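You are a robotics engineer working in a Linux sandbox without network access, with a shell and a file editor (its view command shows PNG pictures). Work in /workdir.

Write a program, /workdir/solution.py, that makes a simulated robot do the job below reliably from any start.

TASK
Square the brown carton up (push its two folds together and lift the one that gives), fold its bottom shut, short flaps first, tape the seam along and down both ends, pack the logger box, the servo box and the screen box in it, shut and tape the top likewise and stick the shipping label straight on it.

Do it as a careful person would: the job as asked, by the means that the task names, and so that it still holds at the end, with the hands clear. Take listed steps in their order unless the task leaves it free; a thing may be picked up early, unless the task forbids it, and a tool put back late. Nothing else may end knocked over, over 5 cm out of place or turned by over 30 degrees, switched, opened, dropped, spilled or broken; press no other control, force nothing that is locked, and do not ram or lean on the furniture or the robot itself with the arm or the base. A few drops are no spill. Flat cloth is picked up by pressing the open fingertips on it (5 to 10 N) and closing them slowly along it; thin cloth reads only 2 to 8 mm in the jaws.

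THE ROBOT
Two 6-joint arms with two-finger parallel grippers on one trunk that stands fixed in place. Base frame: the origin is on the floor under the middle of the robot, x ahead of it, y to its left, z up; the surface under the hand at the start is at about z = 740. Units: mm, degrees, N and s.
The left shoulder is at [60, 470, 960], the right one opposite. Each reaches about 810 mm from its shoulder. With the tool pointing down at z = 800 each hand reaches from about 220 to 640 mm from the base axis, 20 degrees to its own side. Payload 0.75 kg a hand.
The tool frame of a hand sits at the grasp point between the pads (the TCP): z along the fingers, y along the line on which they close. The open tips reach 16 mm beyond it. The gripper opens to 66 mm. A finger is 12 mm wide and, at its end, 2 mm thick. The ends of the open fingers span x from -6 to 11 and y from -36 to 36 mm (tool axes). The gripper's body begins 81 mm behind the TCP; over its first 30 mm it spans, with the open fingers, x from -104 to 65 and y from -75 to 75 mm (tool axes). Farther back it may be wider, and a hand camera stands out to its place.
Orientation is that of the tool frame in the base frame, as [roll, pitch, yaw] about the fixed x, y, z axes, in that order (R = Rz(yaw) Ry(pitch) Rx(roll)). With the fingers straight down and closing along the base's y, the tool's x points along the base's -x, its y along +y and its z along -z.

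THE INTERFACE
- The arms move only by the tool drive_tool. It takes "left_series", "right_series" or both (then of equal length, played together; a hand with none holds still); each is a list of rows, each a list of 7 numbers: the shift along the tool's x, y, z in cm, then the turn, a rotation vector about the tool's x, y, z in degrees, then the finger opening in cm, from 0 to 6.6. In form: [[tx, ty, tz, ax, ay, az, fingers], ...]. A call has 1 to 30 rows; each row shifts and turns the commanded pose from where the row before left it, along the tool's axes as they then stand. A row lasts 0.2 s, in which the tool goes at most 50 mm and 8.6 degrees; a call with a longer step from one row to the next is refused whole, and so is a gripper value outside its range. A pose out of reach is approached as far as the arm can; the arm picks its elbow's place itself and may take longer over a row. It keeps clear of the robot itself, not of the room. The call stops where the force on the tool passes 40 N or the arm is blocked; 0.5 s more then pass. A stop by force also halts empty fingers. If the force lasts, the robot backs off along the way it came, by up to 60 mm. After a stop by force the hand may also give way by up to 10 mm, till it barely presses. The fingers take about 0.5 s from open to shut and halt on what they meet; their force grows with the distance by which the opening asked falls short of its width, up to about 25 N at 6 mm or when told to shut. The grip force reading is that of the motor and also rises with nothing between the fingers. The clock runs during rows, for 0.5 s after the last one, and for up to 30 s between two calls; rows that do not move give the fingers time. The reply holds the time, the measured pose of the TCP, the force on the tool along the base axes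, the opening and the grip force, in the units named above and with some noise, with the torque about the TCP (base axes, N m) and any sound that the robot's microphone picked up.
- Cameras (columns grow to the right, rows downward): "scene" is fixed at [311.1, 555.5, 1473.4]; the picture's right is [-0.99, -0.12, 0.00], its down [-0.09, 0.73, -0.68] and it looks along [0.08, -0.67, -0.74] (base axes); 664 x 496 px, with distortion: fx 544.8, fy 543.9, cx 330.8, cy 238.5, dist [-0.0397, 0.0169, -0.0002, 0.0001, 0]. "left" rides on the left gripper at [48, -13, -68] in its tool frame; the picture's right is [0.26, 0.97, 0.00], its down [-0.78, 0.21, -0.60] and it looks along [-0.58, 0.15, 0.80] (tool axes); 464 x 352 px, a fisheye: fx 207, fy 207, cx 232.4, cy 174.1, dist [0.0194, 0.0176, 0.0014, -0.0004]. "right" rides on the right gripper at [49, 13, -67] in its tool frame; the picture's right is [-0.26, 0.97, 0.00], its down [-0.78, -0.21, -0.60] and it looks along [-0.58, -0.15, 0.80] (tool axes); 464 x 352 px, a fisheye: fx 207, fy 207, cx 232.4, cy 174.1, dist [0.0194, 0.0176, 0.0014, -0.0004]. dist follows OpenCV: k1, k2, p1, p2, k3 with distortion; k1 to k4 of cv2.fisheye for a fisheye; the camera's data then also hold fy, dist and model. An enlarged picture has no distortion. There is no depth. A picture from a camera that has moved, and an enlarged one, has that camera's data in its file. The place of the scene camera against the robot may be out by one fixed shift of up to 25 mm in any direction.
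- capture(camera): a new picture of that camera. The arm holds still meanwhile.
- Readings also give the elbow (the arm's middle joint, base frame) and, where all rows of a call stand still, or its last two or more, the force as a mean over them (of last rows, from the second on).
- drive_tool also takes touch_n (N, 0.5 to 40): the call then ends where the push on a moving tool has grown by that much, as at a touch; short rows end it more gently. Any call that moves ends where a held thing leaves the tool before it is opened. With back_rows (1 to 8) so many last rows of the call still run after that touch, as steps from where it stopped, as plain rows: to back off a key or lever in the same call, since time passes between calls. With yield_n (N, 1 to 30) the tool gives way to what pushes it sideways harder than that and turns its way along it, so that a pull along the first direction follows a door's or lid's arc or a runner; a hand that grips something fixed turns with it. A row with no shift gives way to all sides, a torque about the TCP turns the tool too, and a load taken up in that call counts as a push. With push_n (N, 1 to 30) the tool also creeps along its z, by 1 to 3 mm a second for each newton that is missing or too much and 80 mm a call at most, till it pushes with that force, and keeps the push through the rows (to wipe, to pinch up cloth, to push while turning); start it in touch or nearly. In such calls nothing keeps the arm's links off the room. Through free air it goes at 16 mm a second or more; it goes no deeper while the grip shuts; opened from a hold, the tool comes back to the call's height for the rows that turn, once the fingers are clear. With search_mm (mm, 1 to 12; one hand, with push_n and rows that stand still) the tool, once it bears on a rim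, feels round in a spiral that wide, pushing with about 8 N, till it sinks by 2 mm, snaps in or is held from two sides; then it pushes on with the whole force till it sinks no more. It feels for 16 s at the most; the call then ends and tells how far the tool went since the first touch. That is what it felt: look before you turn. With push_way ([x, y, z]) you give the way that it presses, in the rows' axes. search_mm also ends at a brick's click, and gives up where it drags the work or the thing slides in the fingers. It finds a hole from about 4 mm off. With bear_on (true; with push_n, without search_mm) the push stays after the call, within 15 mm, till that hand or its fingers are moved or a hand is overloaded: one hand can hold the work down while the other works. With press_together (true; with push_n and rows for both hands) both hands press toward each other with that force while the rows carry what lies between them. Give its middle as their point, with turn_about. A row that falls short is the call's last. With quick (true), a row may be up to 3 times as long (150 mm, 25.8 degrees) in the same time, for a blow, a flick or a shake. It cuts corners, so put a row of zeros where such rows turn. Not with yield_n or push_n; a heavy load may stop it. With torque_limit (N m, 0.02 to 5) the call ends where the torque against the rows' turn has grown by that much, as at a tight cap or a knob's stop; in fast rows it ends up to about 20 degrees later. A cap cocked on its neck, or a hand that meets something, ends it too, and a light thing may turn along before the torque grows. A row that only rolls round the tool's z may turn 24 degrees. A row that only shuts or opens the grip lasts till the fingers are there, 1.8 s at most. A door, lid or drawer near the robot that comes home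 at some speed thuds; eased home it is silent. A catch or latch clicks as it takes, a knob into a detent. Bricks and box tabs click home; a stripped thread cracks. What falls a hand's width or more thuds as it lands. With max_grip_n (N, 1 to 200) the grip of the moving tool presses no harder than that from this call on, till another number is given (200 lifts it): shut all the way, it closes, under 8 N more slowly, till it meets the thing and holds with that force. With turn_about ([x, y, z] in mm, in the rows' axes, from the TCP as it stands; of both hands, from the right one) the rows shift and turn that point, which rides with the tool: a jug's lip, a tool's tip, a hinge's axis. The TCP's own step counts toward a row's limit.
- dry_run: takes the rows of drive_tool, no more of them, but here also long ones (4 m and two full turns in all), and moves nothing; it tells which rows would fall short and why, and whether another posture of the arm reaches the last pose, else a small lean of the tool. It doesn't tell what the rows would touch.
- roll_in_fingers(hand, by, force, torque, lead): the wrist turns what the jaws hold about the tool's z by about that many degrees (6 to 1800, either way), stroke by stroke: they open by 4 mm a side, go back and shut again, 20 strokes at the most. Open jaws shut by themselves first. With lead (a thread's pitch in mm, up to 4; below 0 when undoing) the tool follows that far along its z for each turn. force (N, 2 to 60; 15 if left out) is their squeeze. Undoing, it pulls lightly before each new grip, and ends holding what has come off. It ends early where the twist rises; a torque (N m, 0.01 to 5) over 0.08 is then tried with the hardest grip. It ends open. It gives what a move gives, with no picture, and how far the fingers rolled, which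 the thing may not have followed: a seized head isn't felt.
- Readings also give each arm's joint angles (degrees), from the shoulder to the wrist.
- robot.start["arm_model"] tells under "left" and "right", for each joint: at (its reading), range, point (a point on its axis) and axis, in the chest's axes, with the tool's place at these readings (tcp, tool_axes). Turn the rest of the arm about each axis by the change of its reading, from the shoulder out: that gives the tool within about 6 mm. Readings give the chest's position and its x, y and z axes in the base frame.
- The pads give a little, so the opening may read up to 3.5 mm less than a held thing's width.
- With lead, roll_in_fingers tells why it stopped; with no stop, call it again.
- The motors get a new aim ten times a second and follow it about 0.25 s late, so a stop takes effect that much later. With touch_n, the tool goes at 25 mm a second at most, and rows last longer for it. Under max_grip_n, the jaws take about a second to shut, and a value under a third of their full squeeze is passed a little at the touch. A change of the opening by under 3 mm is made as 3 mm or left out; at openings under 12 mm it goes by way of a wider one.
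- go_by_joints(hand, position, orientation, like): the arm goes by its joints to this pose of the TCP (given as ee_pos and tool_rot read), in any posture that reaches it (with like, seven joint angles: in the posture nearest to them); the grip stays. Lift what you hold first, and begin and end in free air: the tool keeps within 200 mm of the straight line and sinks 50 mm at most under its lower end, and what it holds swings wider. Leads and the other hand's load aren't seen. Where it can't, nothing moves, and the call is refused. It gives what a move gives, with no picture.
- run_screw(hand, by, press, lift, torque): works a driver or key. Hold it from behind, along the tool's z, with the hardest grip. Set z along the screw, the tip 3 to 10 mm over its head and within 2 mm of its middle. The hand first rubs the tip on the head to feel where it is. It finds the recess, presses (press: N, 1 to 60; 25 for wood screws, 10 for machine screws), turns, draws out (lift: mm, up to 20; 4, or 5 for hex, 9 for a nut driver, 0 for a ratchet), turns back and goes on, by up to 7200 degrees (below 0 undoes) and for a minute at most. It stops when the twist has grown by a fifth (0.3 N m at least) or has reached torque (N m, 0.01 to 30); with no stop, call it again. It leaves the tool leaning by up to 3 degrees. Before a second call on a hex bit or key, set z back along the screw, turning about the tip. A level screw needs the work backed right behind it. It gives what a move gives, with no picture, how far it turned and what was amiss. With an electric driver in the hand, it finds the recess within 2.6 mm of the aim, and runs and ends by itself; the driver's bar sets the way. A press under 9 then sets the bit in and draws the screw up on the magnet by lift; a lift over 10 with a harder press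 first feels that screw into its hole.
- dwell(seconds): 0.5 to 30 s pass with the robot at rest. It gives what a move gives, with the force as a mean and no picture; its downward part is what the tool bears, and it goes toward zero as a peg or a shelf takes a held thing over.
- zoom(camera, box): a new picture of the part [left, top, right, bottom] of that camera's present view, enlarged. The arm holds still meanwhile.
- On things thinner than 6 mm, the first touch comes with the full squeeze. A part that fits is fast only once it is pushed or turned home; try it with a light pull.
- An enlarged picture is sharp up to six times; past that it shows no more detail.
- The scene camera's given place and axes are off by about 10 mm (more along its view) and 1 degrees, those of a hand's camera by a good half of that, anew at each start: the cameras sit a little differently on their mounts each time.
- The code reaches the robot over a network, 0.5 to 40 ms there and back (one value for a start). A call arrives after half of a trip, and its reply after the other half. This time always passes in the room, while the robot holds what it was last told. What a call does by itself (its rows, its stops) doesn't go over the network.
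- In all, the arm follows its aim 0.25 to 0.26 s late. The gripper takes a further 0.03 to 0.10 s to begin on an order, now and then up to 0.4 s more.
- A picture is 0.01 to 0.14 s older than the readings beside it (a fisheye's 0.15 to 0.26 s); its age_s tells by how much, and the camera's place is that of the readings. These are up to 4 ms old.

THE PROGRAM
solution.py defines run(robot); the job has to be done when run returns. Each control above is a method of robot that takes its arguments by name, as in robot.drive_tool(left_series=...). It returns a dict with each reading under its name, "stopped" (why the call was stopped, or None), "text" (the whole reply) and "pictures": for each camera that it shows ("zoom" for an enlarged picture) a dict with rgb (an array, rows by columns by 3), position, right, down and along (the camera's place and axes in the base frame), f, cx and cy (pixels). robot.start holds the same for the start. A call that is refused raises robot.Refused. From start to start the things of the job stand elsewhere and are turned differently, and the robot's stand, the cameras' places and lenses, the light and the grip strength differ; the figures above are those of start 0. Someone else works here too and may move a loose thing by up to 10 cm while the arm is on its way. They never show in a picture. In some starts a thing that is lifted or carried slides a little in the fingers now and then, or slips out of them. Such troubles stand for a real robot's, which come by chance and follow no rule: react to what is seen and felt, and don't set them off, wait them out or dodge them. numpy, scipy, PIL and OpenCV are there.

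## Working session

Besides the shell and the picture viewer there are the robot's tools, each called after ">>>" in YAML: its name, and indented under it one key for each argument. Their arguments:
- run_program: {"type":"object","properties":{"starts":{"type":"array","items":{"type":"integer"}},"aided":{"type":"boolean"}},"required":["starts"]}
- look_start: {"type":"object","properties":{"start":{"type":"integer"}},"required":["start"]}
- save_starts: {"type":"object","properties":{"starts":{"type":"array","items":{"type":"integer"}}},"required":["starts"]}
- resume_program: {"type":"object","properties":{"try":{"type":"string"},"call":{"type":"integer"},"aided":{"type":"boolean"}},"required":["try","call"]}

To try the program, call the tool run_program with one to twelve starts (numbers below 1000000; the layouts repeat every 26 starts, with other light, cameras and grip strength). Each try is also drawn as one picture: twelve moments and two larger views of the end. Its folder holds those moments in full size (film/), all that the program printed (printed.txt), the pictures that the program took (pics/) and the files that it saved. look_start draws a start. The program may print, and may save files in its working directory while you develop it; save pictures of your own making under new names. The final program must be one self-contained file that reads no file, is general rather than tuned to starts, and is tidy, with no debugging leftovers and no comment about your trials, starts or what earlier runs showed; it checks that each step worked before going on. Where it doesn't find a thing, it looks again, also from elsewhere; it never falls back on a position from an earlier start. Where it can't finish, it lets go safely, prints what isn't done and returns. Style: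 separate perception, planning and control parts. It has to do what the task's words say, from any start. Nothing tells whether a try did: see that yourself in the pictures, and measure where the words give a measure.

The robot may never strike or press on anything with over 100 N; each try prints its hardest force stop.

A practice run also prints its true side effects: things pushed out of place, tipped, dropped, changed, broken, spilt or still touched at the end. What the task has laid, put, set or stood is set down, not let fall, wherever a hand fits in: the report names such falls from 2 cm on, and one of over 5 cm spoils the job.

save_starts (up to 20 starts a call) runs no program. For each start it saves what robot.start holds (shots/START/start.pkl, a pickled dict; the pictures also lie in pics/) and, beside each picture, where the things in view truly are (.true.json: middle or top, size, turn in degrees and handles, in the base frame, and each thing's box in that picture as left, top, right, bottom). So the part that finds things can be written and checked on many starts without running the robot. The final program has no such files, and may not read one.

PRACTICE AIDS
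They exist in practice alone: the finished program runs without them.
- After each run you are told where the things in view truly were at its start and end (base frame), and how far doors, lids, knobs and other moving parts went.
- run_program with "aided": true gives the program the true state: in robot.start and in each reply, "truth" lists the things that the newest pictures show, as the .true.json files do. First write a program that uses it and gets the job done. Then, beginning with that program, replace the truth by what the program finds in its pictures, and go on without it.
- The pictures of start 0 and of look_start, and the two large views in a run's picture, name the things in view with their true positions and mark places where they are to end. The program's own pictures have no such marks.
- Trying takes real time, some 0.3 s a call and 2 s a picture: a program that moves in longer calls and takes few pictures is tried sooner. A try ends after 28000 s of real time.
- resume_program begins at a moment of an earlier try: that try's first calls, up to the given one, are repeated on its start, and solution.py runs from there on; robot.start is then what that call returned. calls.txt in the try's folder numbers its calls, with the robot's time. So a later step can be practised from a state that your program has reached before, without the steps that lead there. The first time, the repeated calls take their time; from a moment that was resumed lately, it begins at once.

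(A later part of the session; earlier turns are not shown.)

```bash
cd /workdir && cat dev/plan.py dev/har.py
```

```text
from core import *

HAND_BALLS = np.array([(0, 30, 0, 18), (0, -30, 0, 18), (0, 0, 0, 18), (0, 32, -45, 32), (0, -32, -45, 32), (0, 55, -90, 28), (0, -55, -90, 28),
                       (0, 0, -90, 35), (-88, 0, -122, 40), (-45, 0, -125, 30), (45, 0, -88, 32), (0, 0, -150, 42), (0, 0, -200, 45)], float)


FINGER = np.array([(x, y, z) for xs, ys, z in (((-4, 9), (0, 2), 16), ((-10, 14), (1, 8), 1), ((-15, 18), (1, 14), -14), ((-21, 23), (2, 20), -29),
                                               ((-28, 28), (4, 28), -52)) for x in xs for y in ys], float)
BODY = np.array([(x, y, z) for xs, ys, zs in (((-8, 8), range(-75, 76, 25), (-71,)), ((-22, 22), range(-75, 76, 25), (-83, -106)),
                                              ((42, 65), (-24, 0, 24), (-76, -100)), ((-104,), (-25, 0, 25), (-102,)),
                                              ((-116, -72), (-25, 0, 25), (-125, -146)), ((-35, 30), (-28, 28), (-150, -200)))
                 for x in xs for y in ys for z in zs], float)


def hand_points(pose, gap):
    """Points on the outline of a hand, as balls without a radius."""
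    one = FINGER + Y * gap / 2
    points = pose.at(np.vstack([one, one * vec(1, -1, 1), BODY]))
    return np.c_[points, np.zeros(len(points))]


def balls(side, q, held=()):
    """Balls (x, y, z, radius) that cover the hand, what it holds and the arm."""
    tool, points, _ = chain(side, q)
    S, elbow, wrist = points[1:4]
    hand = np.vstack([HAND_BALLS, *held])
    arm = [(*(wrist + (elbow - wrist) * t), 42) for t in (.2, .4, .6, .8, 1)] + [(*(elbow + (S - elbow) * t), 48) for t in (.2, .4)]
    return np.vstack([np.c_[tool.at(hand[:, :3]), hand[:, 3]], arm])


def depth(points, block):
    """Distance of points from a block (pose, half size); below zero inside it."""
    d = np.abs(block[0].local(points)) - block[1]
    return np.linalg.norm(np.maximum(d, 0), axis=1) + np.minimum(d.max(1), 0)


def clearance(mine, blocks, other=None):
    gaps = [(depth(mine[:, :3], b) - mine[:, 3]).min() for b in blocks]
    if other is not None:
        gaps.append((np.linalg.norm(mine[:, None, :3] - other[:, :3], axis=2) - mine[:, 3:] - other[:, 3]).min())
    return min(gaps)


def route(side, start, end, blocks, other, held=(), margin=30):
    """Joint angles to pass through from start to end, clear of the blocks and of the other arm's balls."""
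    room = lambda q: clearance(balls(side, q, held), blocks, other)
    weights = vec(3, 2.5, 2, 1, 1, .6)
    far = lambda a, b: norm((a - b) * weights)
    usable = lambda q: room(q) > margin and ik(side, fk(side, q), q) is not None and norm(ik(side, fk(side, q), q) - q) < 1
    tight = [(q, room(q) - 2) for q in (start, end)]

    def free(a, b):
        shares = np.linspace(0, 1, int(far(a, b) / 12) + 3)[1:-1]
        for t in sorted(shares, key=lambda t: abs(t - .5) % .25):
            q = a + (b - a) * t
            if room(q) < min(margin, *(least + far(q, at) / 3 for at, least in tight)):
                return False
        return True

    if free(start, end):
        return [end]
    rng, found = np.random.default_rng(0), []
    for n in range(1500):
        shares = np.sort(rng.uniform(-.1, 1.1, 1 + (n > 300)))
        vias = [np.clip(start + (end - start) * t + rng.normal(size=6) * min(45, 15 + n / 10), LIMITS[0] + 8, LIMITS[1] - 8) for t in shares]
        path = [start, *vias, end]
        length = sum(far(a, b) for a, b in zip(path, path[1:]))
        if all(length < f[0] for f in found) and all(map(usable, vias)) and all(free(a, b) for a, b in zip(path, path[1:])):
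            found.append((length, path[1:]))
        if found and n > 120:
            return found[-1][1]
    raise Failed(f'there is no free way for the {side} arm')


def hops(side, start, end):
    """A straight way of the joints, split till the tool keeps near a straight line in each part."""
    a, b = fk(side, start).p, fk(side, end).p
    between = [(fk(side, start + (end - start) * t).p, a + (b - a) * t) for t in (.25, .5, .75)]
    if all(norm(p - line) < 110 and p[2] > min(a[2], b[2]) - 25 for p, line in between) and np.abs(end - start).max() < 150:
        return [end]
    middle = (start + end) / 2
    return hops(side, start, middle) + hops(side, middle, end)


ROOM = [(Pose((500, 0, TABLE - 100)), vec(1000, 1500, 100)), (Pose((-140, 0, 733)), vec(300, 700, 100)),
        (Pose((1040, 0, 900)), vec(300, 1500, 250))]
"""development harness: logs, truth, resume"""
import pickle, glob, os, time, traceback, sys
from job2 import *
np.set_printoptions(precision=1, suppress=True, linewidth=220)
def f0(a): return '['+' '.join(f'{x:.0f}' for x in a)+']'
def f1(a): return '['+' '.join(f'{x:.1f}' for x in a)+']'
TN={'label':'shipping label','tape gun':'red tape gun'}
WALLS=('front','right','back','left')
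class Dev(Job):
    def __init__(s,robot):
        s.n=0; s.truth={}; s.fresh=set(); s.at=0; s.f=open('log.txt','a',buffering=1); s.t0=time.time()
        if robot.start.get('clock',1)>1:
            s.robot,s.reply=robot,robot.start; best=1e9
            st=os.getcwd().split('_start')[-1].split('_')[0]
            for f in sorted(glob.glob(f'/workdir/runs/*_start{st}/key_*.pkl'),key=os.path.getmtime)[-150:]:
                k=pickle.load(open(f,'rb')); d=abs(k[0]-s.reply['clock'])*.02+np.abs(k[1]-s.key()).sum()*.1
                if d<=best: best,g=d,f
            s.__dict__.update(pickle.load(open(g.replace('key_','state_'),'rb')))
            for a in s.arms.values(): a.read(robot.start)
            s.log('resumed',g,round(best,2))
        else: super().__init__(robot)
        s.upd(robot.start)
    def key(s): return np.r_[s.reply['left_ee_pos'],s.reply['right_ee_pos']]
    def save(s,tag):
        s.log('SAVED',tag,'call',s.n)
        pickle.dump((s.reply['clock'],s.key()),open(f'key_{tag}.pkl','wb'))
        pickle.dump({k:v for k,v in s.__dict__.items() if k not in('robot','reply','f','t0')},open(f'state_{tag}.pkl','wb'))
    def log(s,*a): print(f"[{s.n} {s.reply['clock']:.0f}s]",*[f1(x) if isinstance(x,np.ndarray) and x.ndim==1 else f'{x:.2f}' if isinstance(x,float) else x for x in a],file=s.f)
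    def upd(s,r):
        if r.get('truth'): s.fresh={t['name'] for t in r['truth']}
        for t in r.get('truth',[]) or []: s.truth[t['name']]=t
    def call(s,name,**k):
        try: r=super().call(name,**k)
        except Failed as e: s.log('REFUSED',name,str(e)[24:150]); raise
        s.n+=1; s.upd(r)
        if r.get('stopped'): s.log('STOP',r['stopped'][:110])
        for l in r['text'].split('\n'):
            if any(w in l for w in('sound','heard','microph','short','out of reach')): s.log('>>',l[:160])
        return r
    def look(s,side):
        v=super().look(side); v.n=s.n
        with open('views.pkl','ab') as f: pickle.dump(dict(n=s.n,side=side,raw=cv2.imencode('.png',v.raw)[1],q=v.q,gap=v.gap,other=v.other,truth={n:s.truth[n] for n in s.fresh},
              things={n:(t.shape,t.state.copy(),t.spread.copy(),t.level,t.turns) for n,t in s.scene.things.items()}),f)
        return v
    def keep(s,tag,x): pickle.dump(s.eyes,open('eyes.pkl','wb')); s.log(*[f'{h} {f1(s[h].errors)} {f1(s.eyes[h].shift)}' for h in SIDES])
    def show(s,tag='',*hs): s.log(tag,*[f'| {h[0].upper()} {f0(s[h].pose.p)} e{f0(s[h].error)} F{f0(s[h].force)} g{s[h].gap:.0f}' for h in hs or SIDES])
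    def now(s,n): return s.truth.get('brown carton '+n,{}).get('now',np.nan)
    def true_carton(s):
        T={n:s.truth[n] for n in s.fresh}
        nm=[('brown carton' if (w,p)==('front','wall') else f'brown carton {w} {p}') for w in WALLS for p in('wall','bottom flap','top flap')]
        th=[T[n]['now'] if 'back' not in n else 180-T[n]['now'] for n in nm[3::3] if n in T]
        if not th or sum(n in T for n in nm)<4: return None,'?'
        fl=[T.get(n,{}).get('now',0) for n in nm[1::3]+nm[2::3]]
        S=carton_slabs(th[0],fl); A=np.array([x[0].p for x,n in zip(S,nm) if n in T]); B=np.array([T[n]['centre'] for n in nm if n in T])
        R=Rotation.align_vectors(B-B.mean(0),A-A.mean(0))[0].as_matrix(); P=Pose(B.mean(0)-R@A.mean(0),R)
        g=lambda L:' '.join(f"{T[n]['now']:.0f}" if n in T else '-' for n in L)
        fw=P.at(-75*cosd(th[0]),0,-75*sind(th[0]))
        return P,f"c{f1(P.p)} fw{f0(fw)} u{atand(R[1,0],R[0,0]):.1f}/{R[2,0]:.2f} vz{R[2,1]:.2f} th{th[0]:.1f} bot {g(nm[1::3])} top {g(nm[2::3])}"
    def flaps(s):
        if s.truth:
            if not any('carton' in n for n in s.fresh): s.call('capture',camera='scene')
            s.log('   true',s.true_carton()[1])
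    def compare(s,name):
        t=s.scene[name]; k=s.truth.get(TN.get(name,name)); tr=''
        if name=='carton': tr=s.true_carton()[1] if s.truth else ''
        elif k:
            yaw=k['yaw']+(90 if name=='label' or (name in BOXES and k['size'][1]>k['size'][0]) else 0)
            tr=f"err {f1(np.r_[t.state[:2]-k['centre'][:2],wrap(t.state[2]-yaw,360 if name=='tape gun' else 180)])} z{k['centre'][2]:.0f} t{k.get('tilt')}"+('' if TN.get(name,name) in s.fresh else ' (old)')
        s.log('  see',name,t.state,f'share {t.share:.2f}',tr)
    def in_hand(s,name,side):
        k=s.truth.get(TN.get(name,name))
        if k: s.log('  in hand',name,s[side].pose.local(vec(*k['centre'])),'tilt',k.get('tilt'),'gap',s[side].gap,'' if TN.get(name,name) in s.fresh else '(old)')
    def peek(s):
        if not s.truth: return
        v=s.look('right'); t=Thing(partial(held_gun_shape,v.tool,s.gun),np.zeros(6),(6,2,6,3,10,8)); fit([v],[t],(40,30,20,12,8,5,3,2),slop=SLOP/100)
        s.call('capture',camera='scene')
        J=Pose().nudged(t.state)@s.gun; G=s.opening().inv()@s['right'].pose@J; h=J.R[:,0]
        s.log(f"   gun d{f0(t.state)} pv{atand(h[2],h[0]):.0f} roller{f0(G.at(ROLLER))} ph{atand(-G.R[2,0],G.R[1,0]):.0f} axis{f0(np.degrees(G.R[1:,2]))}",s.true_carton()[1])
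    def zoom(s):
        if not s.truth: return
        p=s.call('capture',camera='scene')['pictures']['scene']
        q=np.c_[p['right'],p['down'],p['along']].T@(s.opening().p-p['position']); u,v=q[:2]/q[2]*p['f']+(p['cx'],p['cy'])
        try: s.call('zoom',camera='scene',box=[max(0,int(u-110)),max(0,int(v-85)),min(660,int(u+110)),min(490,int(v+80))])
        except Failed: pass
    def label_truth(s,top):
        if s.truth:
            s.call('capture',camera='scene'); t=s.truth['shipping label']; P=s.true_carton()[0]
            s.log('label',P.local(vec(*t['centre'])),'yaw',wrap(t['yaw']-atand(P.R[1,0],P.R[0,0]),90),t['tilt'],t['foot_top_z'])
    def go(s,last=99):
        steps=s.steps(); ok='ok'
        try:
            while s.at<min(last,len(steps)):
                s.log('=====',steps[s.at][0]); steps[s.at][1](); s.at+=1; s.save(s.at)
        except Failed as e: ok=f'FAILED {steps[s.at][0]}: {e}'; s.log(ok)
        except Exception: ok='CRASH '+traceback.format_exc()[-300:]; s.log(traceback.format_exc())
        print(ok,f"| {s.n} calls {s.reply['clock']:.0f}s sim {time.time()-s.t0:.0f}s real")
```

```bash
cd /workdir && cat dev/see.py
```

```text
"""perception"""
import cv2
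from functools import partial
from scipy.ndimage import map_coordinates, uniform_filter1d
from plan import *

BOARD, FLAP = 3.5, 75.0
MAT = vec(.30, .45, .336)


def colours(rgb):
    """Masks of the colours that the things of the job have, in a balanced picture."""
    h, s, v = cv2.cvtColor(cv2.GaussianBlur(rgb, (0, 0), .6), cv2.COLOR_RGB2HSV).transpose(2, 0, 1)
    return dict(card=(h > 18) & (h < 47) & (s > .3) & (v > .2), teal=(h > 160) & (h < 192) & (s > .55) & (v > .12),
                blue=(h > 194) & (h < 232) & (s > .58) & (v > .1), white=(s < .23) & (v > .42) & ((h < 100) | (h > 170) | (s < .13)),
                red=((h < 19) | (h > 325)) & (s > .4) & (v > .06), roll=((h < 46) | (h > 345)) & (s > .48) & (v > .13),
                table=(h > 95) & (h < 230) & (s > .2) & (s < .6) & (v > .15), mat=(h > 95) & (h < 170) & (s > .2) & (s < .5) & (v > .15))


class Eye:
    """A hand's camera: its lens, its colour balance and its place on the hand."""

    def __init__(self, arm, picture):
        self.arm, self.f, self.centre = arm, vec(picture['f'], picture['fy']), vec(picture['cx'], picture['cy'])
        self.mount = arm.reading.inv() @ Pose(picture['position'], np.c_[picture['right'], picture['down'], picture['along']])
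        self.shift = np.zeros(6)
        self.gain = np.ones(3)
        self.angle = np.linspace(0, 1.6, 800)
        self.radius = self.angle * np.polyval([*picture['dist'][::-1], 1], self.angle ** 2)

    def pixels(self, q):
        r = np.hypot(q[..., 0], q[..., 1]) + 1e-9
        return q[..., :2] * (np.interp(np.arctan2(r, q[..., 2]), self.angle, self.radius) / r)[..., None] * self.f + self.centre

    def rays(self, uv):
        d = (uv - self.centre) / self.f
        r = np.linalg.norm(d, axis=-1, keepdims=True) + 1e-9
        angle = np.interp(r, self.radius, self.angle)
        return np.concatenate([d / r * np.sin(angle), np.cos(angle)], -1)

    def balance(self, views):
        """Set the colour balance by the green mat."""
        rgb = np.vstack([v.raw[::2, ::2] for v in views]).astype(np.float32) / 255
        for _ in range(2):
            mat = colours(rgb * self.gain.astype(np.float32))['mat']
            self.gain = MAT / np.median(rgb[mat], 0)
        for v in views:
            v.develop()


class View:
    """A picture, with the arm's readings and the parts of it that the robot itself does not cover."""

    def __init__(self, eye, rgb, other=None):
        self.eye, self.q, self.gap, self.slop = eye, eye.arm.q, eye.arm.gap, np.zeros(6)
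        self.raw, self.other = rgb, other
        self.develop()
        self.place()
        self.cover()

    def develop(self):
        self.rgb = (self.raw * self.eye.gain / 255).astype(np.float32)
        self.masks = colours(self.rgb)

    def place(self):
        arm = self.eye.arm
        tool, points, dirs = chain(arm.side, self.q + arm.offset)
        self.tool, self.points, self.dirs = arm.base @ tool, points[[0, 1, 2, 3, 4, 5, 0, 0]], np.vstack([dirs, X, Y])
        self.pose = (self.tool @ self.eye.mount.nudged(self.eye.shift)).nudged(self.slop)

    def cover(self):
        rows, columns = self.rgb.shape[:2]
        free = np.zeros((rows, columns), np.uint8)
        cv2.circle(free, self.eye.centre.astype(int), int(self.eye.f[0] * 1.08), 1, -1)
        free[:3] = free[rows - 25:] = 0
        mount = self.eye.mount.nudged(self.eye.shift)
        free[self.eye.rays(np.indices((columns, rows)).T) @ mount.R[2] < .17] = 0
        for s in (1, -1):
            finger = (np.vstack([FINGER, FINGER[-4:] - 22 * Z]) + Y * self.gap / 2) * vec(1, s, 1)
            outline = cv2.convexHull(self.eye.pixels(mount.local(finger)).astype(np.int32))
            cv2.fillPoly(free, [outline], 0)
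            cv2.polylines(free, [outline], True, 0, 9)
        for ball in () if self.other is None else self.other:
            if self.pose.local(ball[:3])[2] > 0:
                cv2.circle(free, self.pixels(ball[:3]).astype(int), int(self.eye.f[0] * ball[3] / norm(ball[:3] - self.pose.p)) + 2, 0, -1)
        self.free = free

    def pixels(self, points):
        return self.eye.pixels(self.pose.local(points))

    def read(self, image, uv):
        return map_coordinates(image.astype(np.float32), [uv[..., 1], uv[..., 0]], order=1)


class Thing:
    """A model made of blocks. shape(state) gives (pose, half size, colour) of each; spread is how unsure the state is."""

    def __init__(self, shape, state, spread, level=TABLE, turns=()):
        self.shape, self.state, self.spread = shape, np.array(state, float), np.array(spread, float)
        self.level, self.turns, self.share = level, turns, 0

    def blocks(self, change=0):
        parts = self.shape(self.state + change)
        return np.array([b[0].p for b in parts]), np.array([b[0].R for b in parts]), np.array([b[1] for b in parts]), [b[2] for b in parts]


def stand(state, z=TABLE):
    return Pose((state[0], state[1], z), turn(Z * state[2]))


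def flat(pose):
    return vec(*pose.p[:2], atand(pose.R[1, 0], pose.R[0, 0]))


def carton_slabs(skew=90., flaps=np.zeros(8)):
    """(pose, half size) of each wall, its bottom flap and its top flap; x runs along the carton, y to its top."""
    d = vec(cosd(skew), 0, sind(skew)) * 75
    hinges = [-110 * X - d, 110 * X - d, 110 * X + d, -110 * X + d]
    slabs = []
    for i in range(4):
        a, b = hinges[i], hinges[(i + 1) % 4]
        along = unit(b - a)
        inward = cross(along, Y)
        length, height = norm(b - a) / 2, (45.5, 41.7)[i % 2]
        middle = (a + b - inward * BOARD) / 2
        slabs.append((Pose(middle, np.c_[along, Y, inward]), vec(length, height, BOARD / 2)))
        for end, fold in ((-Y, flaps[i]), (Y, flaps[i + 4])):
            out = end * cosd(fold) + inward * sind(fold)
            slabs.append((Pose(middle + end * height + out * FLAP / 2, np.c_[along, out, cross(along, out)]),
                          vec(length - BOARD, FLAP / 2, BOARD / 2)))
    return slabs


def lying_carton(state):
    """x, y and turn of the wall that lies on the table, and the angle at its folds."""
    frame = stand(state, TABLE + BOARD) @ Pose(vec(cosd(state[3]), 0, sind(state[3])) * 75)
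    return [(frame @ pose, half, 'card') for pose, half in carton_slabs(state[3])]


UPRIGHT = np.c_[-Y, -Z, X]


def placed_carton(attitude, height, lower, state):
    """x, y and turn of its middle, the angle at its folds and those of the near, right, far and left flap of one end."""
    frame = stand(state, height) @ Pose(R=attitude)
    return [(frame @ pose, half, 'card') for pose, half in carton_slabs(state[3], np.r_[state[4:], [lower] * 4])]


def box_shape(size, colour, state):
    return [(stand(state, TABLE + size[2] / 2), vec(*size) / 2, colour)]


def first_hits(origin, rays, centres, frames, halves):
    """Distance along each ray to each block (inf where it misses)."""
    o = np.einsum('bi,bij->bj', origin - centres, frames)[:, None]
    d = rays @ frames
    d = np.where(np.abs(d) < 1e-9, 1e-9, d)
    middle, half = -o / d, halves[:, None] / np.abs(d)
    enter, leave = (middle - half).max(2), (middle + half).min(2)
    return np.where((enter < leave) & (enter > 0), enter, np.inf)


def outline(view, centres, frames, halves, names, step=5):
    """Points where one colour ends in the view: block, place on it, pixel and outward direction."""
    eye = np.einsum('bi,bij->bj', view.pose.p - centres, frames)
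    block, place, way = [], [], []
    for b, (o, h) in enumerate(zip(eye, halves)):
        for axis in np.flatnonzero((h > 4) & (names[b] != 'dark')):
            i, j = (axis + 1) % 3, (axis + 2) % 3
            n = int(np.clip(2 * h[axis] * view.eye.f[0] / norm(o) / step, 2, 30))
            for si, sj in ((1, 1), (1, -1), (-1, 1), (-1, -1)):
                if (si * o[i] > h[i]) != (sj * o[j] > h[j]):
                    p = np.zeros((n, 3))
                    p[:, axis], p[:, i], p[:, j] = np.linspace(-1, 1, n + 2)[1:-1] * h[axis], si * h[i], sj * h[j]
                    block += [b] * n
                    way += [axis] * n
                    place.append(p)
    block, place = np.array(block), np.vstack(place)
    points = centres[block] + np.einsum('nij,nj->ni', frames[block], place)
    uv = view.pixels(points)
    along = view.pixels(points + frames[block, :, way]) - uv
    out = np.c_[-along[:, 1], along[:, 0]] / (np.linalg.norm(along, axis=1, keepdims=True) + 1e-9)
    keep = view.read(view.free, uv) > .99
    block, place, uv, out = block[keep], place[keep], uv[keep], out[keep]
    def first(offset):
        t = first_hits(view.pose.p, view.eye.rays(uv + out * offset) @ view.pose.R.T, centres, frames, halves)
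        return np.where(np.isfinite(t.min(0)), t.argmin(0), -1)
    out[first(.1) == block] *= -1
    kinds = np.array([*names, ''])
    keep = (first(-.1) == block) & (kinds[first(.1)] != kinds[block]) & (kinds[first(2.5)] != kinds[block])
    return block[keep], place[keep], uv[keep], out[keep]


def edges(view, kinds, uv, out, reach):
    """How far along out each colour truly ends (pixels), and whether that could be told."""
    s = np.arange(-reach - 4, reach + 4.1, .5)
    line = uv[:, None] + out[:, None] * s[:, None]
    inside = np.zeros(line.shape[:2])
    for kind in set(kinds):
        inside[kinds == kind] = view.read(view.masks[kind], line[kinds == kind])
    share, free = uniform_filter1d(inside, 5), uniform_filter1d(view.read(view.free, line), 9)
    score = share[:, 4:-12] * (1 - share[:, 12:-4]) * (free[:, 8:-8] > .99)
    best = (score * (1 - .3 * (s[8:-8] / reach) ** 2)).argmax(1)
    rows = np.arange(len(uv))
    offset, good = s[8:-8][best], score[rows, best] > .6
    for _ in range(2):
        near = uv[:, None] + out[:, None] * (offset[:, None] + np.linspace(-2.5, 2.5, 11))[..., None]
        profile = np.stack([view.read(view.rgb[..., c], near) for c in range(3)], -1)
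        contrast = profile[:, :2].mean(1) - profile[:, -2:].mean(1)
        mix = np.einsum('nkc,nc->nk', profile - profile[:, -2:].mean(1, keepdims=True), contrast) / (np.sum(contrast ** 2, 1, keepdims=True) + 1e-9)
        offset = offset + np.clip(np.clip(mix, 0, 1)[:, 1:-1].sum(1) * .5 - 2.25, -1.5, 1.5)
    return offset, good & (np.linalg.norm(contrast, axis=1) > .06)


SLOP = vec(.5, .5, .5, .1, .1, .1)
ARM_SPREAD, MOUNT_SPREAD = vec(.6, .6, .6, 2, 1.2, 4, 2.5, 2.5, 2.5, .5, .5), vec(6, 6, 8, .6, .6, .6)


def fit(views, things, reaches, calibrate=False, slop=SLOP, around=(), doubt=1):
    """Bring the things' outlines onto the pictures' edges; gives for each thing the share of its outline that was found."""
    hiding = [(*t.blocks()[:3], ['dark'] * len(t.blocks()[3])) for t in around]
    eyes = list(dict.fromkeys(v.eye for v in views)) if calibrate else []
    groups = [(t, 'state', t.spread * doubt) for t in things] + [(v, 'slop', slop) for v in views]
    groups += [g for e in eyes for g in ((e.arm, 'errors', ARM_SPREAD), (e, 'shift', MOUNT_SPREAD))]
    ends = np.cumsum([len(g[2]) for g in groups])
    span = {g[0]: slice(end - len(g[2]), end) for g, end in zip(groups, ends)}
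    spread = np.concatenate([g[2] for g in groups]) + 1e-6
    x = np.concatenate([getattr(owner, name) for owner, name, _ in groups])
    prior = np.where(np.arange(len(x)) < ends[len(things) - 1], x, 0)
    for reach in reaches:
        parts = [t.blocks() for t in things] + hiding
        centres, frames, halves = (np.concatenate([p[k] for p in parts]) for k in range(3))
        names, owner = np.concatenate([p[3] for p in parts]), np.concatenate([[k] * len(p[3]) for k, p in enumerate(parts)])
        first = np.cumsum([0] + [len(p[3]) for p in parts])
        moves = [(k, span[t].start + i, *(a - b for a, b in zip(t.blocks(np.eye(len(t.state))[i] * .01)[:2], parts[k])))
                 for k, t in enumerate(things) for i in np.flatnonzero(t.spread)]
        rows, errors, whose, tried = [], [], [], np.zeros(len(things))
        for v in views:
            block, place, uv, out = outline(v, centres, frames, halves, names)
            tried += np.bincount(owner[block], minlength=len(things))
            if not len(block):
                continue
            offset, good = edges(v, names[block], uv, out, reach)
            block, place, uv, out = block[good], place[good], uv[good], out[good]
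            points = centres[block] + np.einsum('nij,nj->ni', frames[block], place)
            slope = np.stack([((v.pixels(points + d * .1) - uv) * out).sum(1) * 10 for d in np.eye(3)], 1)
            J = np.zeros((len(block), len(x)))
            for k, column, shift, swing in moves:
                mine = owner[block] == k
                b = block[mine] - first[k]
                J[mine, column] = ((shift[b] + np.einsum('nij,nj->ni', swing[b], place[mine])) * slope[mine]).sum(1) * 100
            camera = -np.c_[slope, np.radians(np.cross(points - v.pose.p, slope))]
            J[:, span[v]] = camera
            if calibrate:
                J[:, span[v.eye]] = np.c_[camera[:, :3] @ v.tool.R, camera[:, 3:] @ v.tool.R]
                turns = camera @ np.c_[np.radians(np.cross(v.dirs, v.pose.p - v.points)), v.dirs].T
                J[:, span[v.eye.arm]] = np.c_[turns[:, :6], camera[:, :3], turns[:, 6:]]
            rows.append(J), errors.append(offset[good]), whose.append(owner[block])
        if not rows:
            return np.zeros(len(things))
        J, error, whose = np.vstack(rows), np.concatenate(errors), np.concatenate(whose)
        step = np.zeros(len(x))
        for scale in (reach / 2, reach / 4, reach / 6):
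            weight = 1 / (1 + ((error - J @ step) / max(scale, .4)) ** 2) / max(scale, .6) ** 2
            normal = J.T @ (J * weight[:, None]) + np.diag(spread ** -2)
            step = np.linalg.solve(normal, J.T @ (error * weight) + (prior - x) / spread ** 2)
        x = x + step
        for item, name, _ in groups:
            setattr(item, name, x[span[item]])
        for v in views:
            v.place()
    fit.last = dict(normal=normal - np.diag(spread ** -2), error=error - J @ step, cov=np.linalg.inv(normal), span=span, whose=whose, tried=tried) #dbg
    return np.bincount(whose[np.abs(error - J @ step) < 1], minlength=len(things)) / np.maximum(tried, 12)


ROLLER = vec(142, -51, 0)


def disc(z, radius, height, colour):
    return [(Pose((38, 9.1, z), turn(Z * a)), vec(radius * .985, radius * .195, height / 2), colour) for a in np.arange(0, 180, 22.5)]


def gun_parts(frame, handle, roll):
    parts = [(Pose((-86.8, -17, 0)), vec(63.7, 10.7, 13.3), handle), (Pose((-86.8, -17, 0)), vec(63.7, 6.4, 17.6), handle),
             *disc(-.8, 54.1, 48.4, roll), *disc(24.1, 38.3, 1, 'red'), (Pose(ROLLER), vec(11, 11, 25), 'dark')]
    return [(frame @ pose, half, colour) for pose, half, colour in parts]


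def gun_shape(state):
    return gun_parts(stand(state, TABLE + 29), 'roll', 'roll')


def held_gun_shape(tool, expected, state):
    """The gun in the hand: state is its shift and turn from the expected pose, in the tool's axes."""
    return gun_parts(tool @ Pose().nudged(state) @ expected, 'red', 'dark')


def label_shape(state):
    frame = stand(state, TABLE + 75)
    return [(frame, vec(57, 38, .3), 'white'), (frame @ Pose((26, 0, -38)), vec(59, 60, 37), 'dark')]


def loose_label_shape(frame, state):
    """The label off its feeder: shift and turn of the place where it is pinched, and the droop at each third of its length."""
    pose, parts = frame @ stand(state, 0) @ Pose(-17 * X), []
    for droop in (0, *state[3:]):
        pose = pose @ Pose(R=turn(Y * droop)) @ Pose(38 * X)
        parts.append((pose @ Pose(-19 * X), vec(19, 38, .3), 'white'))
    return parts


GRID = np.stack(np.meshgrid(np.arange(60, 820, 4.), np.arange(-760, 760, 4.), indexing='ij'), -1)


def solid(mask, convex):
    """The mask without the holes that print leaves in it."""
    mask = cv2.morphologyEx(mask.astype(np.uint8), cv2.MORPH_CLOSE, np.ones((5, 5)))
    for contour in cv2.findContours(mask, cv2.RETR_EXTERNAL, cv2.CHAIN_APPROX_SIMPLE)[0]:
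        if cv2.contourArea(contour) < 8000:
            cv2.fillPoly(mask, [cv2.convexHull(contour) if convex else contour], 1)
    return mask


def search(views, thing, taken=()):
    """Likely states of a thing, best first, from where its colour fills all views at the height of its top."""
    centres, frames, halves, names = Thing(thing.shape, np.r_[0, 0, 0, thing.state[3:]], thing.spread).blocks()
    points = np.dstack([GRID, np.full(GRID.shape[:2], thing.level)])
    hits, seen = np.zeros((2, *GRID.shape[:2]), np.float32)
    for v in views:
        uv = v.pixels(points)
        sight = v.pose.p - points
        free = v.read(v.free, uv) * (sight[..., 2] / np.linalg.norm(sight, axis=2)) ** 3
        hits += free * v.read(solid(v.masks[names[0]], names[0] in ('teal', 'blue')), uv)
        seen += free
    filled = (hits / (seen + .05)) ** 2
    for block in taken:
        filled[depth(points.reshape(-1, 3), block).reshape(filled.shape) < 4] = 0
    corners = centres[:, None] + np.einsum('bij,bkj->bki', frames, halves[:, None] * np.array(list(np.ndindex(2, 2, 2))) * 2 - halves[:, None])
    corners, found = corners[np.array(names) == names[0]], []
    size = int(np.abs(corners[..., :2]).max() * 1.5 / 4) + 8
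    for angle in thing.turns:
        inside = np.zeros((2 * size + 1,) * 2, np.uint8)
        for part in corners @ turn(Z * angle).T:
            cv2.fillConvexPoly(inside, cv2.convexHull(np.int32(np.round(part[:, 1::-1] / 4 + size))), 1)
        rim = cv2.dilate(inside, np.ones((9, 9))) - inside
        score = cv2.filter2D(filled, -1, inside / inside.sum() - rim / rim.sum(), borderType=cv2.BORDER_CONSTANT)
        at = np.unravel_index(score.argmax(), score.shape)
        found.append((score[at], np.r_[GRID[at], angle, thing.state[3:]]))
    return [state for _, state in sorted(found, key=lambda f: -f[0])]


def clutter(views, known):
    """For each place of the grid, the distance to the nearest one that shows neither bare table nor a known block."""
    points = np.dstack([GRID, np.full(GRID.shape[:2], TABLE)])
    bare = np.zeros(GRID.shape[:2], bool)
    for v in views:
        uv = v.pixels(points)
        bare |= v.read(v.free & cv2.erode(v.masks['table'].astype(np.uint8), np.ones((3, 3))), uv) > .99
    for pose, half in known:
        bare |= depth(points.reshape(-1, 3), (pose, half + 80 * Z)).reshape(bare.shape) < 15
    return 4 * cv2.distanceTransform(cv2.morphologyEx(bare.astype(np.uint8), cv2.MORPH_CLOSE, np.ones((6, 6))), cv2.DIST_L2, 3)


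def taped(views, top):
    """For each millimetre up the near end, along the seam and down the far end: whether tape is seen on it."""
    s, x = np.meshgrid(np.arange(-170., 171), (-46, -38, -12, 12, 38, 46))
    down = np.maximum(np.abs(s) - 113.5, 0)
    points = top.at(np.dstack([x, np.clip(s, -113.5, 113.5), 1.75 - down]))
    outward = np.where(down[..., None] > 0, np.sign(s)[..., None] * top.R[:, 1], Z)
    votes = np.zeros(s.shape[1])
    for v in views:
        sight, uv = v.pose.p - points, v.pixels(points)
        facing = (outward * sight).sum(2) / np.linalg.norm(sight, axis=2) * v.read(v.free, uv)
        pale = v.read(v.rgb[..., 2], uv) / (v.read(v.rgb[..., 0], uv) + .01)
        votes += np.where(pale[2:4].max(0) < .65 * np.median(pale[[0, 1, 4, 5]], 0), 1, -1) * np.maximum(facing.min(0) - .15, 0)
    return uniform_filter1d(votes, 5) > 0


BOXES = {'logger box': (vec(120, 55, 40), 'teal'), 'servo box': (vec(75, 50, 34), 'blue'), 'screen box': (vec(80, 50, 30), 'white')}
SURE = .45


class Scene:
    """The things of the job, and where they were last seen."""

    def __init__(self):
        spread = (20, 20, 10)
        self.things = {'carton': Thing(lying_carton, (0, 0, 0, 2.5), (*spread, .1), TABLE + 6, range(-170, -9, 5)),
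                       'label': Thing(label_shape, (0, 0, 0), spread, TABLE + 75, range(-60, 61, 10)),
                       'tape gun': Thing(gun_shape, (0, 0, 0), spread, TABLE + 50, range(0, 360, 10))}
        for name, (size, colour) in BOXES.items():
            self.things[name] = Thing(partial(box_shape, size, colour), (0, 0, 0), spread, TABLE + size[2] - 2, range(0, 180, 10))
        self.known = set()

    def __getitem__(self, name):
        return self.things[name]

    def others(self, *names):
        return [t for n, t in self.things.items() if n in self.known and n not in names]

    def blocks(self, *but):
        return [b[:2] for t in self.others(*but) for b in t.shape(t.state)]

    def survey(self, views):
        """Find all things, and with their help the errors of the arms and the cameras; gives the names of those not found."""
        eyes = dict.fromkeys(v.eye for v in views)
        for eye in eyes:
            eye.balance([v for v in views if v.eye is eye])
        self.known.clear()
        carton = self['carton']
        carton.state = search(views, carton)[0]
        if fit(views, [carton], (30, 25, 20, 12, 8, 5, 3), True, 2 * SLOP)[0] > SURE:
            for v in views:
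                v.cover()
            for name in self.things:
                self.find(name, views)
            fit(views, self.others(), (3, 2, 2), True)
            self.clutter = clutter(views, self.blocks())
        return [n for n in self.things if n not in self.known]

    def bare(self, points):
        """Whether these places are well away from the table's edge and from all that is no part of the job."""
        return map_coordinates(self.clutter, ((points[:, :2] - GRID[0, 0]) / 4).T, order=0).min() > 35

    def set_carton(self, attitude, height, lower, state):
        spread = (20, 20, 10, 2, 6, 6, 6, 6)
        self.things['carton'] = Thing(partial(placed_carton, attitude, height, lower), state, spread, height, range(int(state[2]) - 45, int(state[2]) + 46, 5))

    def track(self, name, views, reaches=(6, 4, 3, 2), start=None, doubt=1):
        """Fit a thing from where it is believed to be; True if the pictures bear the result out."""
        thing = self[name]
        before, thing.state = thing.state, thing.state if start is None else start
        thing.share = fit(views, [thing], reaches, around=self.others(name), doubt=doubt)[0]
        if thing.share < SURE:
            thing.state = before
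            return False
        self.known.add(name)
        return True

    def find(self, name, views):
        """Search the whole table for a thing."""
        taken = [] if name == 'carton' else [(pose, half + 40 * Z) for pose, half in self.blocks(name, 'carton')]
        return any(self.track(name, views, (10, 6, 4, 3, 2), state) for state in search(views, self[name], taken)[:3])
```

```bash
cd /workdir && cat dev/ways.py
```

```text
from see import *
from itertools import islice, product
from functools import cache

DOWN = axes(-Z, y=Y)
NATURAL = vec(0, 0, 0, 0, 90, 0)
OTHER = {'left': 'right', 'right': 'left'}
SURVEY = {'left': [(19, 30, 86, 48, 50, 141), (17, 38, 80, -123, -70, 12), (41, 7, 131, 92, 13, -102), (75, 21, 101, -36, 40, -80),
                   (82, 35, 69, -32, 68, 104), (46, 47, 61, 53, 77, 50)],
          'right': [(-3, 27, 91, 16, 100, -99), (-2, -40, 156, 60, 52, -28), (52, 13, 119, 126, -49, 88), (69, -16, 144, -56, 40, -30),
                    (77, 32, 84, -30, 89, 89), (29, 28, 72, 40, 92, 105)]}
PATCHES = {'left': [(560, 20, -35), (460, 190, -30), (360, 480, 0)], 'right': [(570, -170, 30), (480, -330, 10), (440, -500, 0)]}
FLAT = Pose((324, 80, TABLE), turn(-90 * Z))
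WORK = [(Pose((335, 40, TABLE)), vec(150, 320, 100)), (Pose((330, -275, TABLE)), vec(45, 55, 100))]


def finger(point, R, y=0, back=0):
    """Tool pose with these axes that puts the point of a finger, y from the middle and back from its end, at point."""
    return Pose(point - R @ vec(0, y, 16 - back), R)


def lookout(side, target, bearing, distance, dip):
    """Tool pose from which the hand's camera sees the target beside the fingers."""
    R = turn(Z * bearing) @ turn(Y * (dip - 76)) @ DOWN
    return Pose(target - distance * turn(Z * bearing) @ vec(cosd(dip), 0, -sind(dip)) - R @ vec(48, -13 * SIGN[side], -68), R)


def bearing(side, point):
    d = point - shoulder(side)
    return atand(d[1], d[0])


def path_room(side, poses, blocks, gap, held=np.zeros((0, 3))):
    """Least distance of the hand, of the points that it holds and of the arm from the blocks along a path."""
    least = np.inf
    for pose in filled(poses):
        q = ik(side, pose, None, None)
        if q is None:
            return -np.inf
        points = np.vstack([hand_points(pose, gap), np.c_[pose.at(held), np.zeros(len(held))], balls(side, q)[len(HAND_BALLS) - 1:]])
        least = min(least, clearance(points, blocks))
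    return least


def corners(half):
    return np.array(list(product((-1, -.5, 0, .5, 1), (-1, 0, 1), (-1, 1)))) * half


def pad(*ys):
    """Points on the inner faces of fingers at these y."""
    return np.array([(2.5 + x * (1 + back / 14), y, 16 - back) for back in range(0, 48, 3) for x in np.linspace(-6.5, 6.5, 5) for y in ys])


def box_grasp(size, tilt, depth=16, ahead=0):
    return finger(vec(ahead + depth * sind(tilt) / 2, 0, size[2] / 2 - depth), axes(X * sind(tilt) - Z * cosd(tilt), y=Y))


class Transfer:
    """One hand's way of taking a box by a grasp (in its frame) and setting it down elsewhere.

    It rises and descends in a straight line, and swings by the joints in between with the box's foot at height."""

    def __init__(self, side, size, grasp, start, end, height, descent=35):
        self.side, self.size, self.grasp, self.end = side, size, grasp, end
        take, put = start @ grasp, end @ grasp
        lift = lambda box: box @ grasp + Z * (height + size[2] / 2 - box.p[2])
        out = (take.p - shoulder(side)) * vec(1, 1, 0)
        self.rise = [take - take.R[:, 2] * 45 + Z * 15, take, take + Z * 35]
        self.descent = [put + Z * descent if descent else lift(end), put]
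        self.room, joints = posture(side, self.rise)
        self.swing = joints[-1:]
        high = [lift(start) - unit(out) * np.clip(norm(out) - 500, 0, (height - TABLE - 45) / 2), lift(end)]
        for path in [[pose] for pose in high if pose.p[2] > take.p[2] + 50] + [self.descent]:
            if self.room > 0:
                room, joints = posture(side, path, self.swing[-1])
                self.room, self.swing = min(self.room, room + 10 * (len(path) == 1)), self.swing + joints[:1]

    def clear(self, blocks, receiver=()):
        """Whether nothing is touched on the way; only the last descent may come near the receiver."""
        side, held, everything = self.side, self.grasp.local(corners(self.size / 2)), [*ROOM, *blocks, *receiver]
        legs = list(zip(self.swing, self.swing[1:]))
        return (self.room > 12 and all(len(hops(side, *leg)) == 1 for leg in legs) and path_room(side, self.rise[:2], everything, 66) > 3
                and path_room(side, [fk(side, q) for leg in legs for q in np.linspace(*leg, 6)], everything, 55, held) > 8
                and path_room(side, self.descent, [*ROOM, *blocks], 66) > 3)


PACKING = {'logger box': (5, -31, 0, 13, 20), 'servo box': (24, 31, 0, 12, 5), 'screen box': (10, -31, 41, 18, 15)}


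def desk(z):
    return Pose((325, 0, z))


def facing(side, box):
    """The box's pose with its x axis pointing away from the arm."""
    return box if box.R[:, 0] @ (box.p - shoulder(side)) > 0 else box @ Pose(R=turn(180 * Z))


def plan_packing(name, box, top, blocks):
    """The best way for a box from its place into the carton whose opening is top, or None."""
    size, (x, y, z, tilt, ahead) = BOXES[name][0], PACKING[name]
    end = top @ Pose((x, y, z + size[2] / 2 - 86))
    ways = [Transfer(s, size, box_grasp(size, tilt, 12, ahead), facing(s, box), end, top.p[2] + FLAP + 17, None) for s in SIDES]
    ways = [w for w in ways if w.clear(blocks, [(top - Z * 9, vec(79, 114, 84))])]
    return max(ways, key=lambda w: w.room, default=None)


def box_grasps(size, box, blocks):
    """(awkwardness, hand, the box's pose once the jaws have drawn it straight, grasp) of various ways to take a box, best first."""
    found = {}
    for side, tilt, yaw, lean, inset in product(SIDES, range(-10, 51, 10), (0, -9, 9, -17, 17), (0, -8, 8, -14, 14), (size[0] / 2, size[0] / 2 - 10, 20)):
        grasp = box_grasp(size, tilt, 15, inset - size[0] / 2)
        skew = Pose().turned(Z * yaw, grasp.p) @ Pose().turned(X * lean, grasp.p)
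        start = facing(side, box) @ skew
        if norm((box.p - shoulder(side))[:2]) < 750 and (room := posture(side, [start @ grasp])[0]) > 16:
            play, shift = max((depth((skew @ (grasp + Y * k)).at(pad(33, -33)), (Pose(), size / 2)).min(), k) for k in range(-6, 7, 2))
            start = start @ Pose(Y * shift)
            if play > 3.5 and (free := path_room(side, [start @ grasp], [*ROOM, *blocks], 66)) > 3:
                awkward = abs(tilt) + 2 * abs(yaw) + 2.5 * abs(lean) + (size[0] / 2 - inset) * .7 + 1.5 * max(0, 45 - room) + 5 * max(0, 9 - free)
                found.setdefault((side, tilt), []).append((awkward, side, start, grasp))
    best = lambda grasps: sorted(grasps, key=lambda g: g[0])
    return best(g for alike in found.values() for g in best(alike)[:3])


def plan_staging(name, box, blocks, carton, reserved, bare):
    """A way for a box to a bare spot outside the reserved blocks from which it can be packed, or None."""
    size = BOXES[name][0]

    @cache
    def spots(side):
        found = []
        for x, y in product(range(280, 620, 30), range(-380, 600, 30)):
            reach = norm(vec(x, y) - shoulder(side)[:2])
            spot = stand((x, y, bearing(side, vec(x, y, 0))), TABLE + size[2] / 2)
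            points = footprint(name, spot)
            if 250 < reach < 610 and clearance(points, reserved) > 5 and clearance(points, [*blocks, *carton]) > 28 and bare(points):
                found.append((norm(spot.p - box.p) + 5 * max(0, reach - 490) - 2 * min(50, clearance(points, [*blocks, *reserved])), spot))
        return list(islice((spot for _, spot in sorted(found, key=lambda f: f[0]) if plan_packing(name, spot, desk(833), blocks)), 6))

    ways = (Transfer(side, size, grasp, start, spot, TABLE + height) for _, side, start, grasp in box_grasps(size, box, [*blocks, *carton])[:24]
            for spot in spots(side) for height in (35, 65, 110, 200))
    return next((w for w in ways if w.clear([*blocks, *carton])), None)


def footprint(name, box):
    return np.c_[box.at(corners(BOXES[name][0] / 2)), np.zeros(30)]


def remoteness(box):
    """How far an arm has to stretch to take a box lengthwise."""
    return min(norm((box.at(end * 140, 0, 0) - shoulder(side))[:2]) for side in SIDES for end in (1, -1))


def pushed(size, box, ends, normal, step, friction=.5):
    """Poses of a box while an upright face between two ends is moved against it step by step."""
    half, way, along = size / 2 * vec(1, 1, 9), [], ends[1] - ends[0]
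    for _ in range(45):
        ends = ends + step
        touches = [(d, p, normal) for p in box.at(corners(half)[[0, 4, 24, 28]]) if 0 < (p - ends[0]) @ along < along @ along
                   and 0 < (d := (ends[0] - p) @ normal) < 5]
        for p in ends:
            inside = half - np.abs(box.local(p))
            touches.append((inside.min(), p, -np.sign(box.local(p))[inside.argmin()] * box.R[:, inside.argmin()]))
        overlap, point, into = max(touches, key=lambda t: t[0])
        if overlap > 0:
            lever, gyration = cross(Z, point - box.p), .08 * size[:2] @ size[:2]
            mobility = np.eye(3) + np.outer(lever, lever) / gyration
            force = np.linalg.solve(mobility, step)
            force = into + cross(Z, into) * np.clip(force @ cross(Z, into) / max(force @ into, .001), -friction, friction)
            force *= overlap / max(into @ mobility @ force, .3)
            box = box.nudged(np.r_[force, Z * np.degrees(lever @ force / gyration)])
        way.append(box)
    return way


def plan_push(name, box, blocks, bare):
    """(hand, its path, the box's last pose) for one open finger to sweep a far box round by a corner, or None."""
    size, found = BOXES[name][0], []
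    side = min(SIDES, key=lambda s: norm(box.p - shoulder(s)))
    for corner, way, off, tilt, swing in product(corners(size / 2)[[1, 5, 25, 29]], (1, -1), range(-30, 31, 15), (38, 50), (0, 20)):
        ahead, left, _ = (heading := turn(Z * (bearing(side, box.p) + off))).T
        touch = finger(box.at(corner) - Z * 11 + ahead * 9, heading @ turn(X * 16 * way) @ axes(X * sind(tilt) - Z * cosd(tilt), y=Y), -33 * way)
        starts = (touch - left * way * back for back in range(6, 40, 3))
        start = next((s for s in starts if depth(s.at(pad(33, -33)), (box, size / 2)).min() > 5), None)
        step = 2 * (left * way * cosd(swing) - ahead * sind(swing))
        path = lambda k: [start + Z * 45, start, start + step * k]
        free = lambda k: posture(side, path(k))[0] > 12 and path_room(side, path(k), [*ROOM, *blocks], 66) > 4
        if start and free(15):
            low = sorted((p for p in start.at(pad(-33 * way)) if p[2] < TABLE + size[2]), key=lambda p: p @ ahead)
            poses = pushed(size, box, np.array([low[0], low[-1]]), left * way, step)
            found += [(remoteness(poses[k - 1]) + k / 5, side, path(k), poses[k - 1]) for k in (15, 25, 35, 45)
                      if clearance(p := footprint(name, poses[k - 1]), blocks) > 8 and bare(p) and free(k)]
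    found = [f[1:] for f in sorted(found, key=lambda f: f[0]) if f[0] < remoteness(box)][:10]
    return next((f for f in found if box_grasps(size, f[2], blocks)), found[0] if found else None)


def slide_way(start, end):
    """Poses of the flat carton on its way: it turns late, clear of what stood beside it."""
    return [start, Pose((start.p + end.p) / 2, start.toward(end, .3).R), end]


def fold_tips(side, out=0, z=0, v=0, tilt=47):
    """A shut hand at the left or right fold of the flat carton, out from it and z above the table."""
    s = SIGN[side]
    return finger(vec(75 - s * (186 + out), v, z), axes(s * X * sind(tilt) - Z * cosd(tilt), x=-Y))


def plan_slide(start, blocks):
    """For each hand, its pose on the flat carton when they clamp it between its folds, and where they can bring it so."""
    found = []
    for v in (0, -30, 30, -60, -85):
        grips, worst, inset = {}, 25, BOARD * (abs(v) > 45)
        way = slide_way(start, FLAT + X * max(0, -v - 30))
        left = fold_tips('left', -inset, 2, v)
        options = {'left': [left.turned(Z * yaw, left.at(0, 0, 16)) for yaw in (0, 15, -15)],
                   'right': [finger(vec(264 - inset + 2 * roll, v, 5), axes(-X * sind(20) - Z * cosd(20), x=roll * X)) for roll in (1, -1)]}
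        for side in SIDES:
            def merit(grip):
                near = start @ (grip - X * SIGN[side] * 8)
                return min(posture(side, [near + Z * 50] + [p @ grip for p in way])[0], 25, 2 * path_room(side, [near, start @ grip], blocks, 0))
            grips[side] = max(options[side], key=merit)
            worst = min(worst, merit(grips[side]))
        found.append((worst - abs(v) / 10, grips, way[-1]))
    return max(found, key=lambda f: f[0])[1:]


HALF_WIDTH, LABEL_X = 76.75, 33
PINCH = [(135, 56, 56, 32, 38, 66), (116, 56, 55, 30, 38, 66), (106, 57, 54, 28, 38, 66), (95, 58, 49, 26, 38, 66),
         (85, 60, 44, 24, 38, 66), (77, 61, 35, 22, 38, 66), (70, 62, 27, 20, 38, 66), (66, 62, 18, 20, 38, 66),
         (63, 62, 8, 20, 38, 66), (60, 63, -3, 20, 38, 66), (58, 67, -4, 20, 40, 60), (57, 71, -4, 20, 41, 50),
         (56, 73, -4, 20, 42, 40), (55, 73, -4, 20, 43, 29), (54, 73, -4, 20, 44, 19), (52, 73, -4, 20, 46, 9)]


def bench(z):
    """Where the opening has to be for the tape gun to reach along the seam and down both ends."""
    return stand((350, -55, -102) if z > 870 else (385, -35, -104), z)


def flap_point(side, angle, r=FLAP, a=0, off=0):
    """Point on the outer face of the near (-1) or far (1) long flap, r from its crease and a along the seam."""
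    return vec(side * (HALF_WIDTH - r * sind(angle) + (1.75 + off) * cosd(angle)), a, r * cosd(angle) + (1.75 + off) * sind(angle))


def across(slope):
    """Axes of the left hand when it points over the near long wall, sloping down."""
    return axes(X * cosd(slope) - Z * sind(slope), x=Y)


def iron(point, back=0, slope=24.7):
    """The open left hand with the outer face of its lower finger lying level on point."""
    return finger(point, across(slope), -35 - .4 * back, back)


RAIL = vec(0, -75, -71)


def weight(x, a, z=0):
    """The open left hand across the shut flaps: the end of its rail bears on the near one at x, its lower finger keeps the far one down."""
    return Pose(vec(x, a, z + BOARD / 2) - across(23) @ RAIL, across(23))


def pinch(side, a, b, z, lean, roll, gap):
    """A hand at its end of the opening: the inner finger on the short flap, the outer one beyond the near flap."""
    out, up = SIGN[side] * Y, Z * cosd(roll) + X * sind(roll)
    R = axes(-up * cosd(lean) - out * sind(lean), x=-out)
    return finger(vec(-b, SIGN[side] * a, z) - (gap / 2 + 2) * cross(Y, up), R)


def plan_carry(start, end, lift):
    """Poses of the right hand that carry the open carton by its far flap, and that grasp."""
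    def way(grasp):
        return [start @ grasp + Z * 70, start @ grasp] + [start.toward(end, k / 4) @ grasp + Z * lift for k in range(5)] + [end @ grasp]
    grasps = [finger(vec(HALF_WIDTH, 0, 42), axes(Y * sind(lean) - Z * cosd(lean), y=s * X)) for s in (1, -1) for lean in (0, 15, 30)]
    grasp = max(grasps, key=lambda g: min(25, posture('right', way(g))[0]) - g.R[2, 2])
    return way(grasp), grasp


def gun_grasp(tilt, skew=0):
    """The right hand on the tape gun's handle, with its camera toward the roll."""
    return Pose((-42, -17, -4), turn((X + Z) * skew) @ axes(X * sind(tilt) - Z * cosd(tilt), y=-Y))


def plan_gun(gun, blocks):
    """(tilt, skew) of the best grasp; once lifted, the gun swings in the fingers till its handle lies between their roots."""
    def merit(way):
        path = [gun @ gun_grasp(*way) + Z * z for z in (200, 0)]
        return min(14, posture('right', path, bends=[90])[0], 1.5 * path_room('right', path, blocks, 44)) + way[0] / 8 - abs(way[1]) / 3
    return max(product((43, 34, 24, 14), (0, 4, -4, 8, -8)), key=merit)


def rolling(a, z, pitch):
    """Pose of the gun over the opening, with its roller a along the seam and at height z."""
    x, y = Y * cosd(pitch) - Z * sind(pitch), Y * sind(pitch) + Z * cosd(pitch)
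    R = np.c_[x, y, cross(x, y)]
    return Pose(vec(0, a, z) - R @ ROLLER, R)


def label_grasp(skew, pitch=0, back=0, z=0):
    """The right hand, turned by skew, at the place where the label is pinched."""
    return Pose(R=turn(Z * skew)) @ finger(vec(-back, 0, z), axes(X * cosd(pitch) - Z * sind(pitch), x=Y))


def plan_label(end, blocks):
    """The turn of the hand with which it comes to the label's end clear of the blocks."""
    def merit(skew):
        path = [end @ label_grasp(skew, 13, *step) for step in ((30, 60), (30, 0), (0, 0), (40, 110))]
        return min(20, posture('right', path)[0], path_room('right', path, blocks, 24)) - abs(skew) / 6
    return max((0, 10, 20, 30, -10, -20), key=merit)


def laying(a, z, pitch):
    """Pose over the opening of the place where the label is pinched; the label lies along the seam, on the far flap."""
    return Pose((LABEL_X, a, z + BOARD / 2), turn(90 * Z) @ turn(Y * pitch))


def dabbing(x, a, z=0):
    """The shut left hand over the opening, with its fingertips on a point of the label."""
    return finger(vec(LABEL_X + x, a, z + 2.5), axes(X * cosd(40) - Z * sind(40), x=-Y), 2)
```

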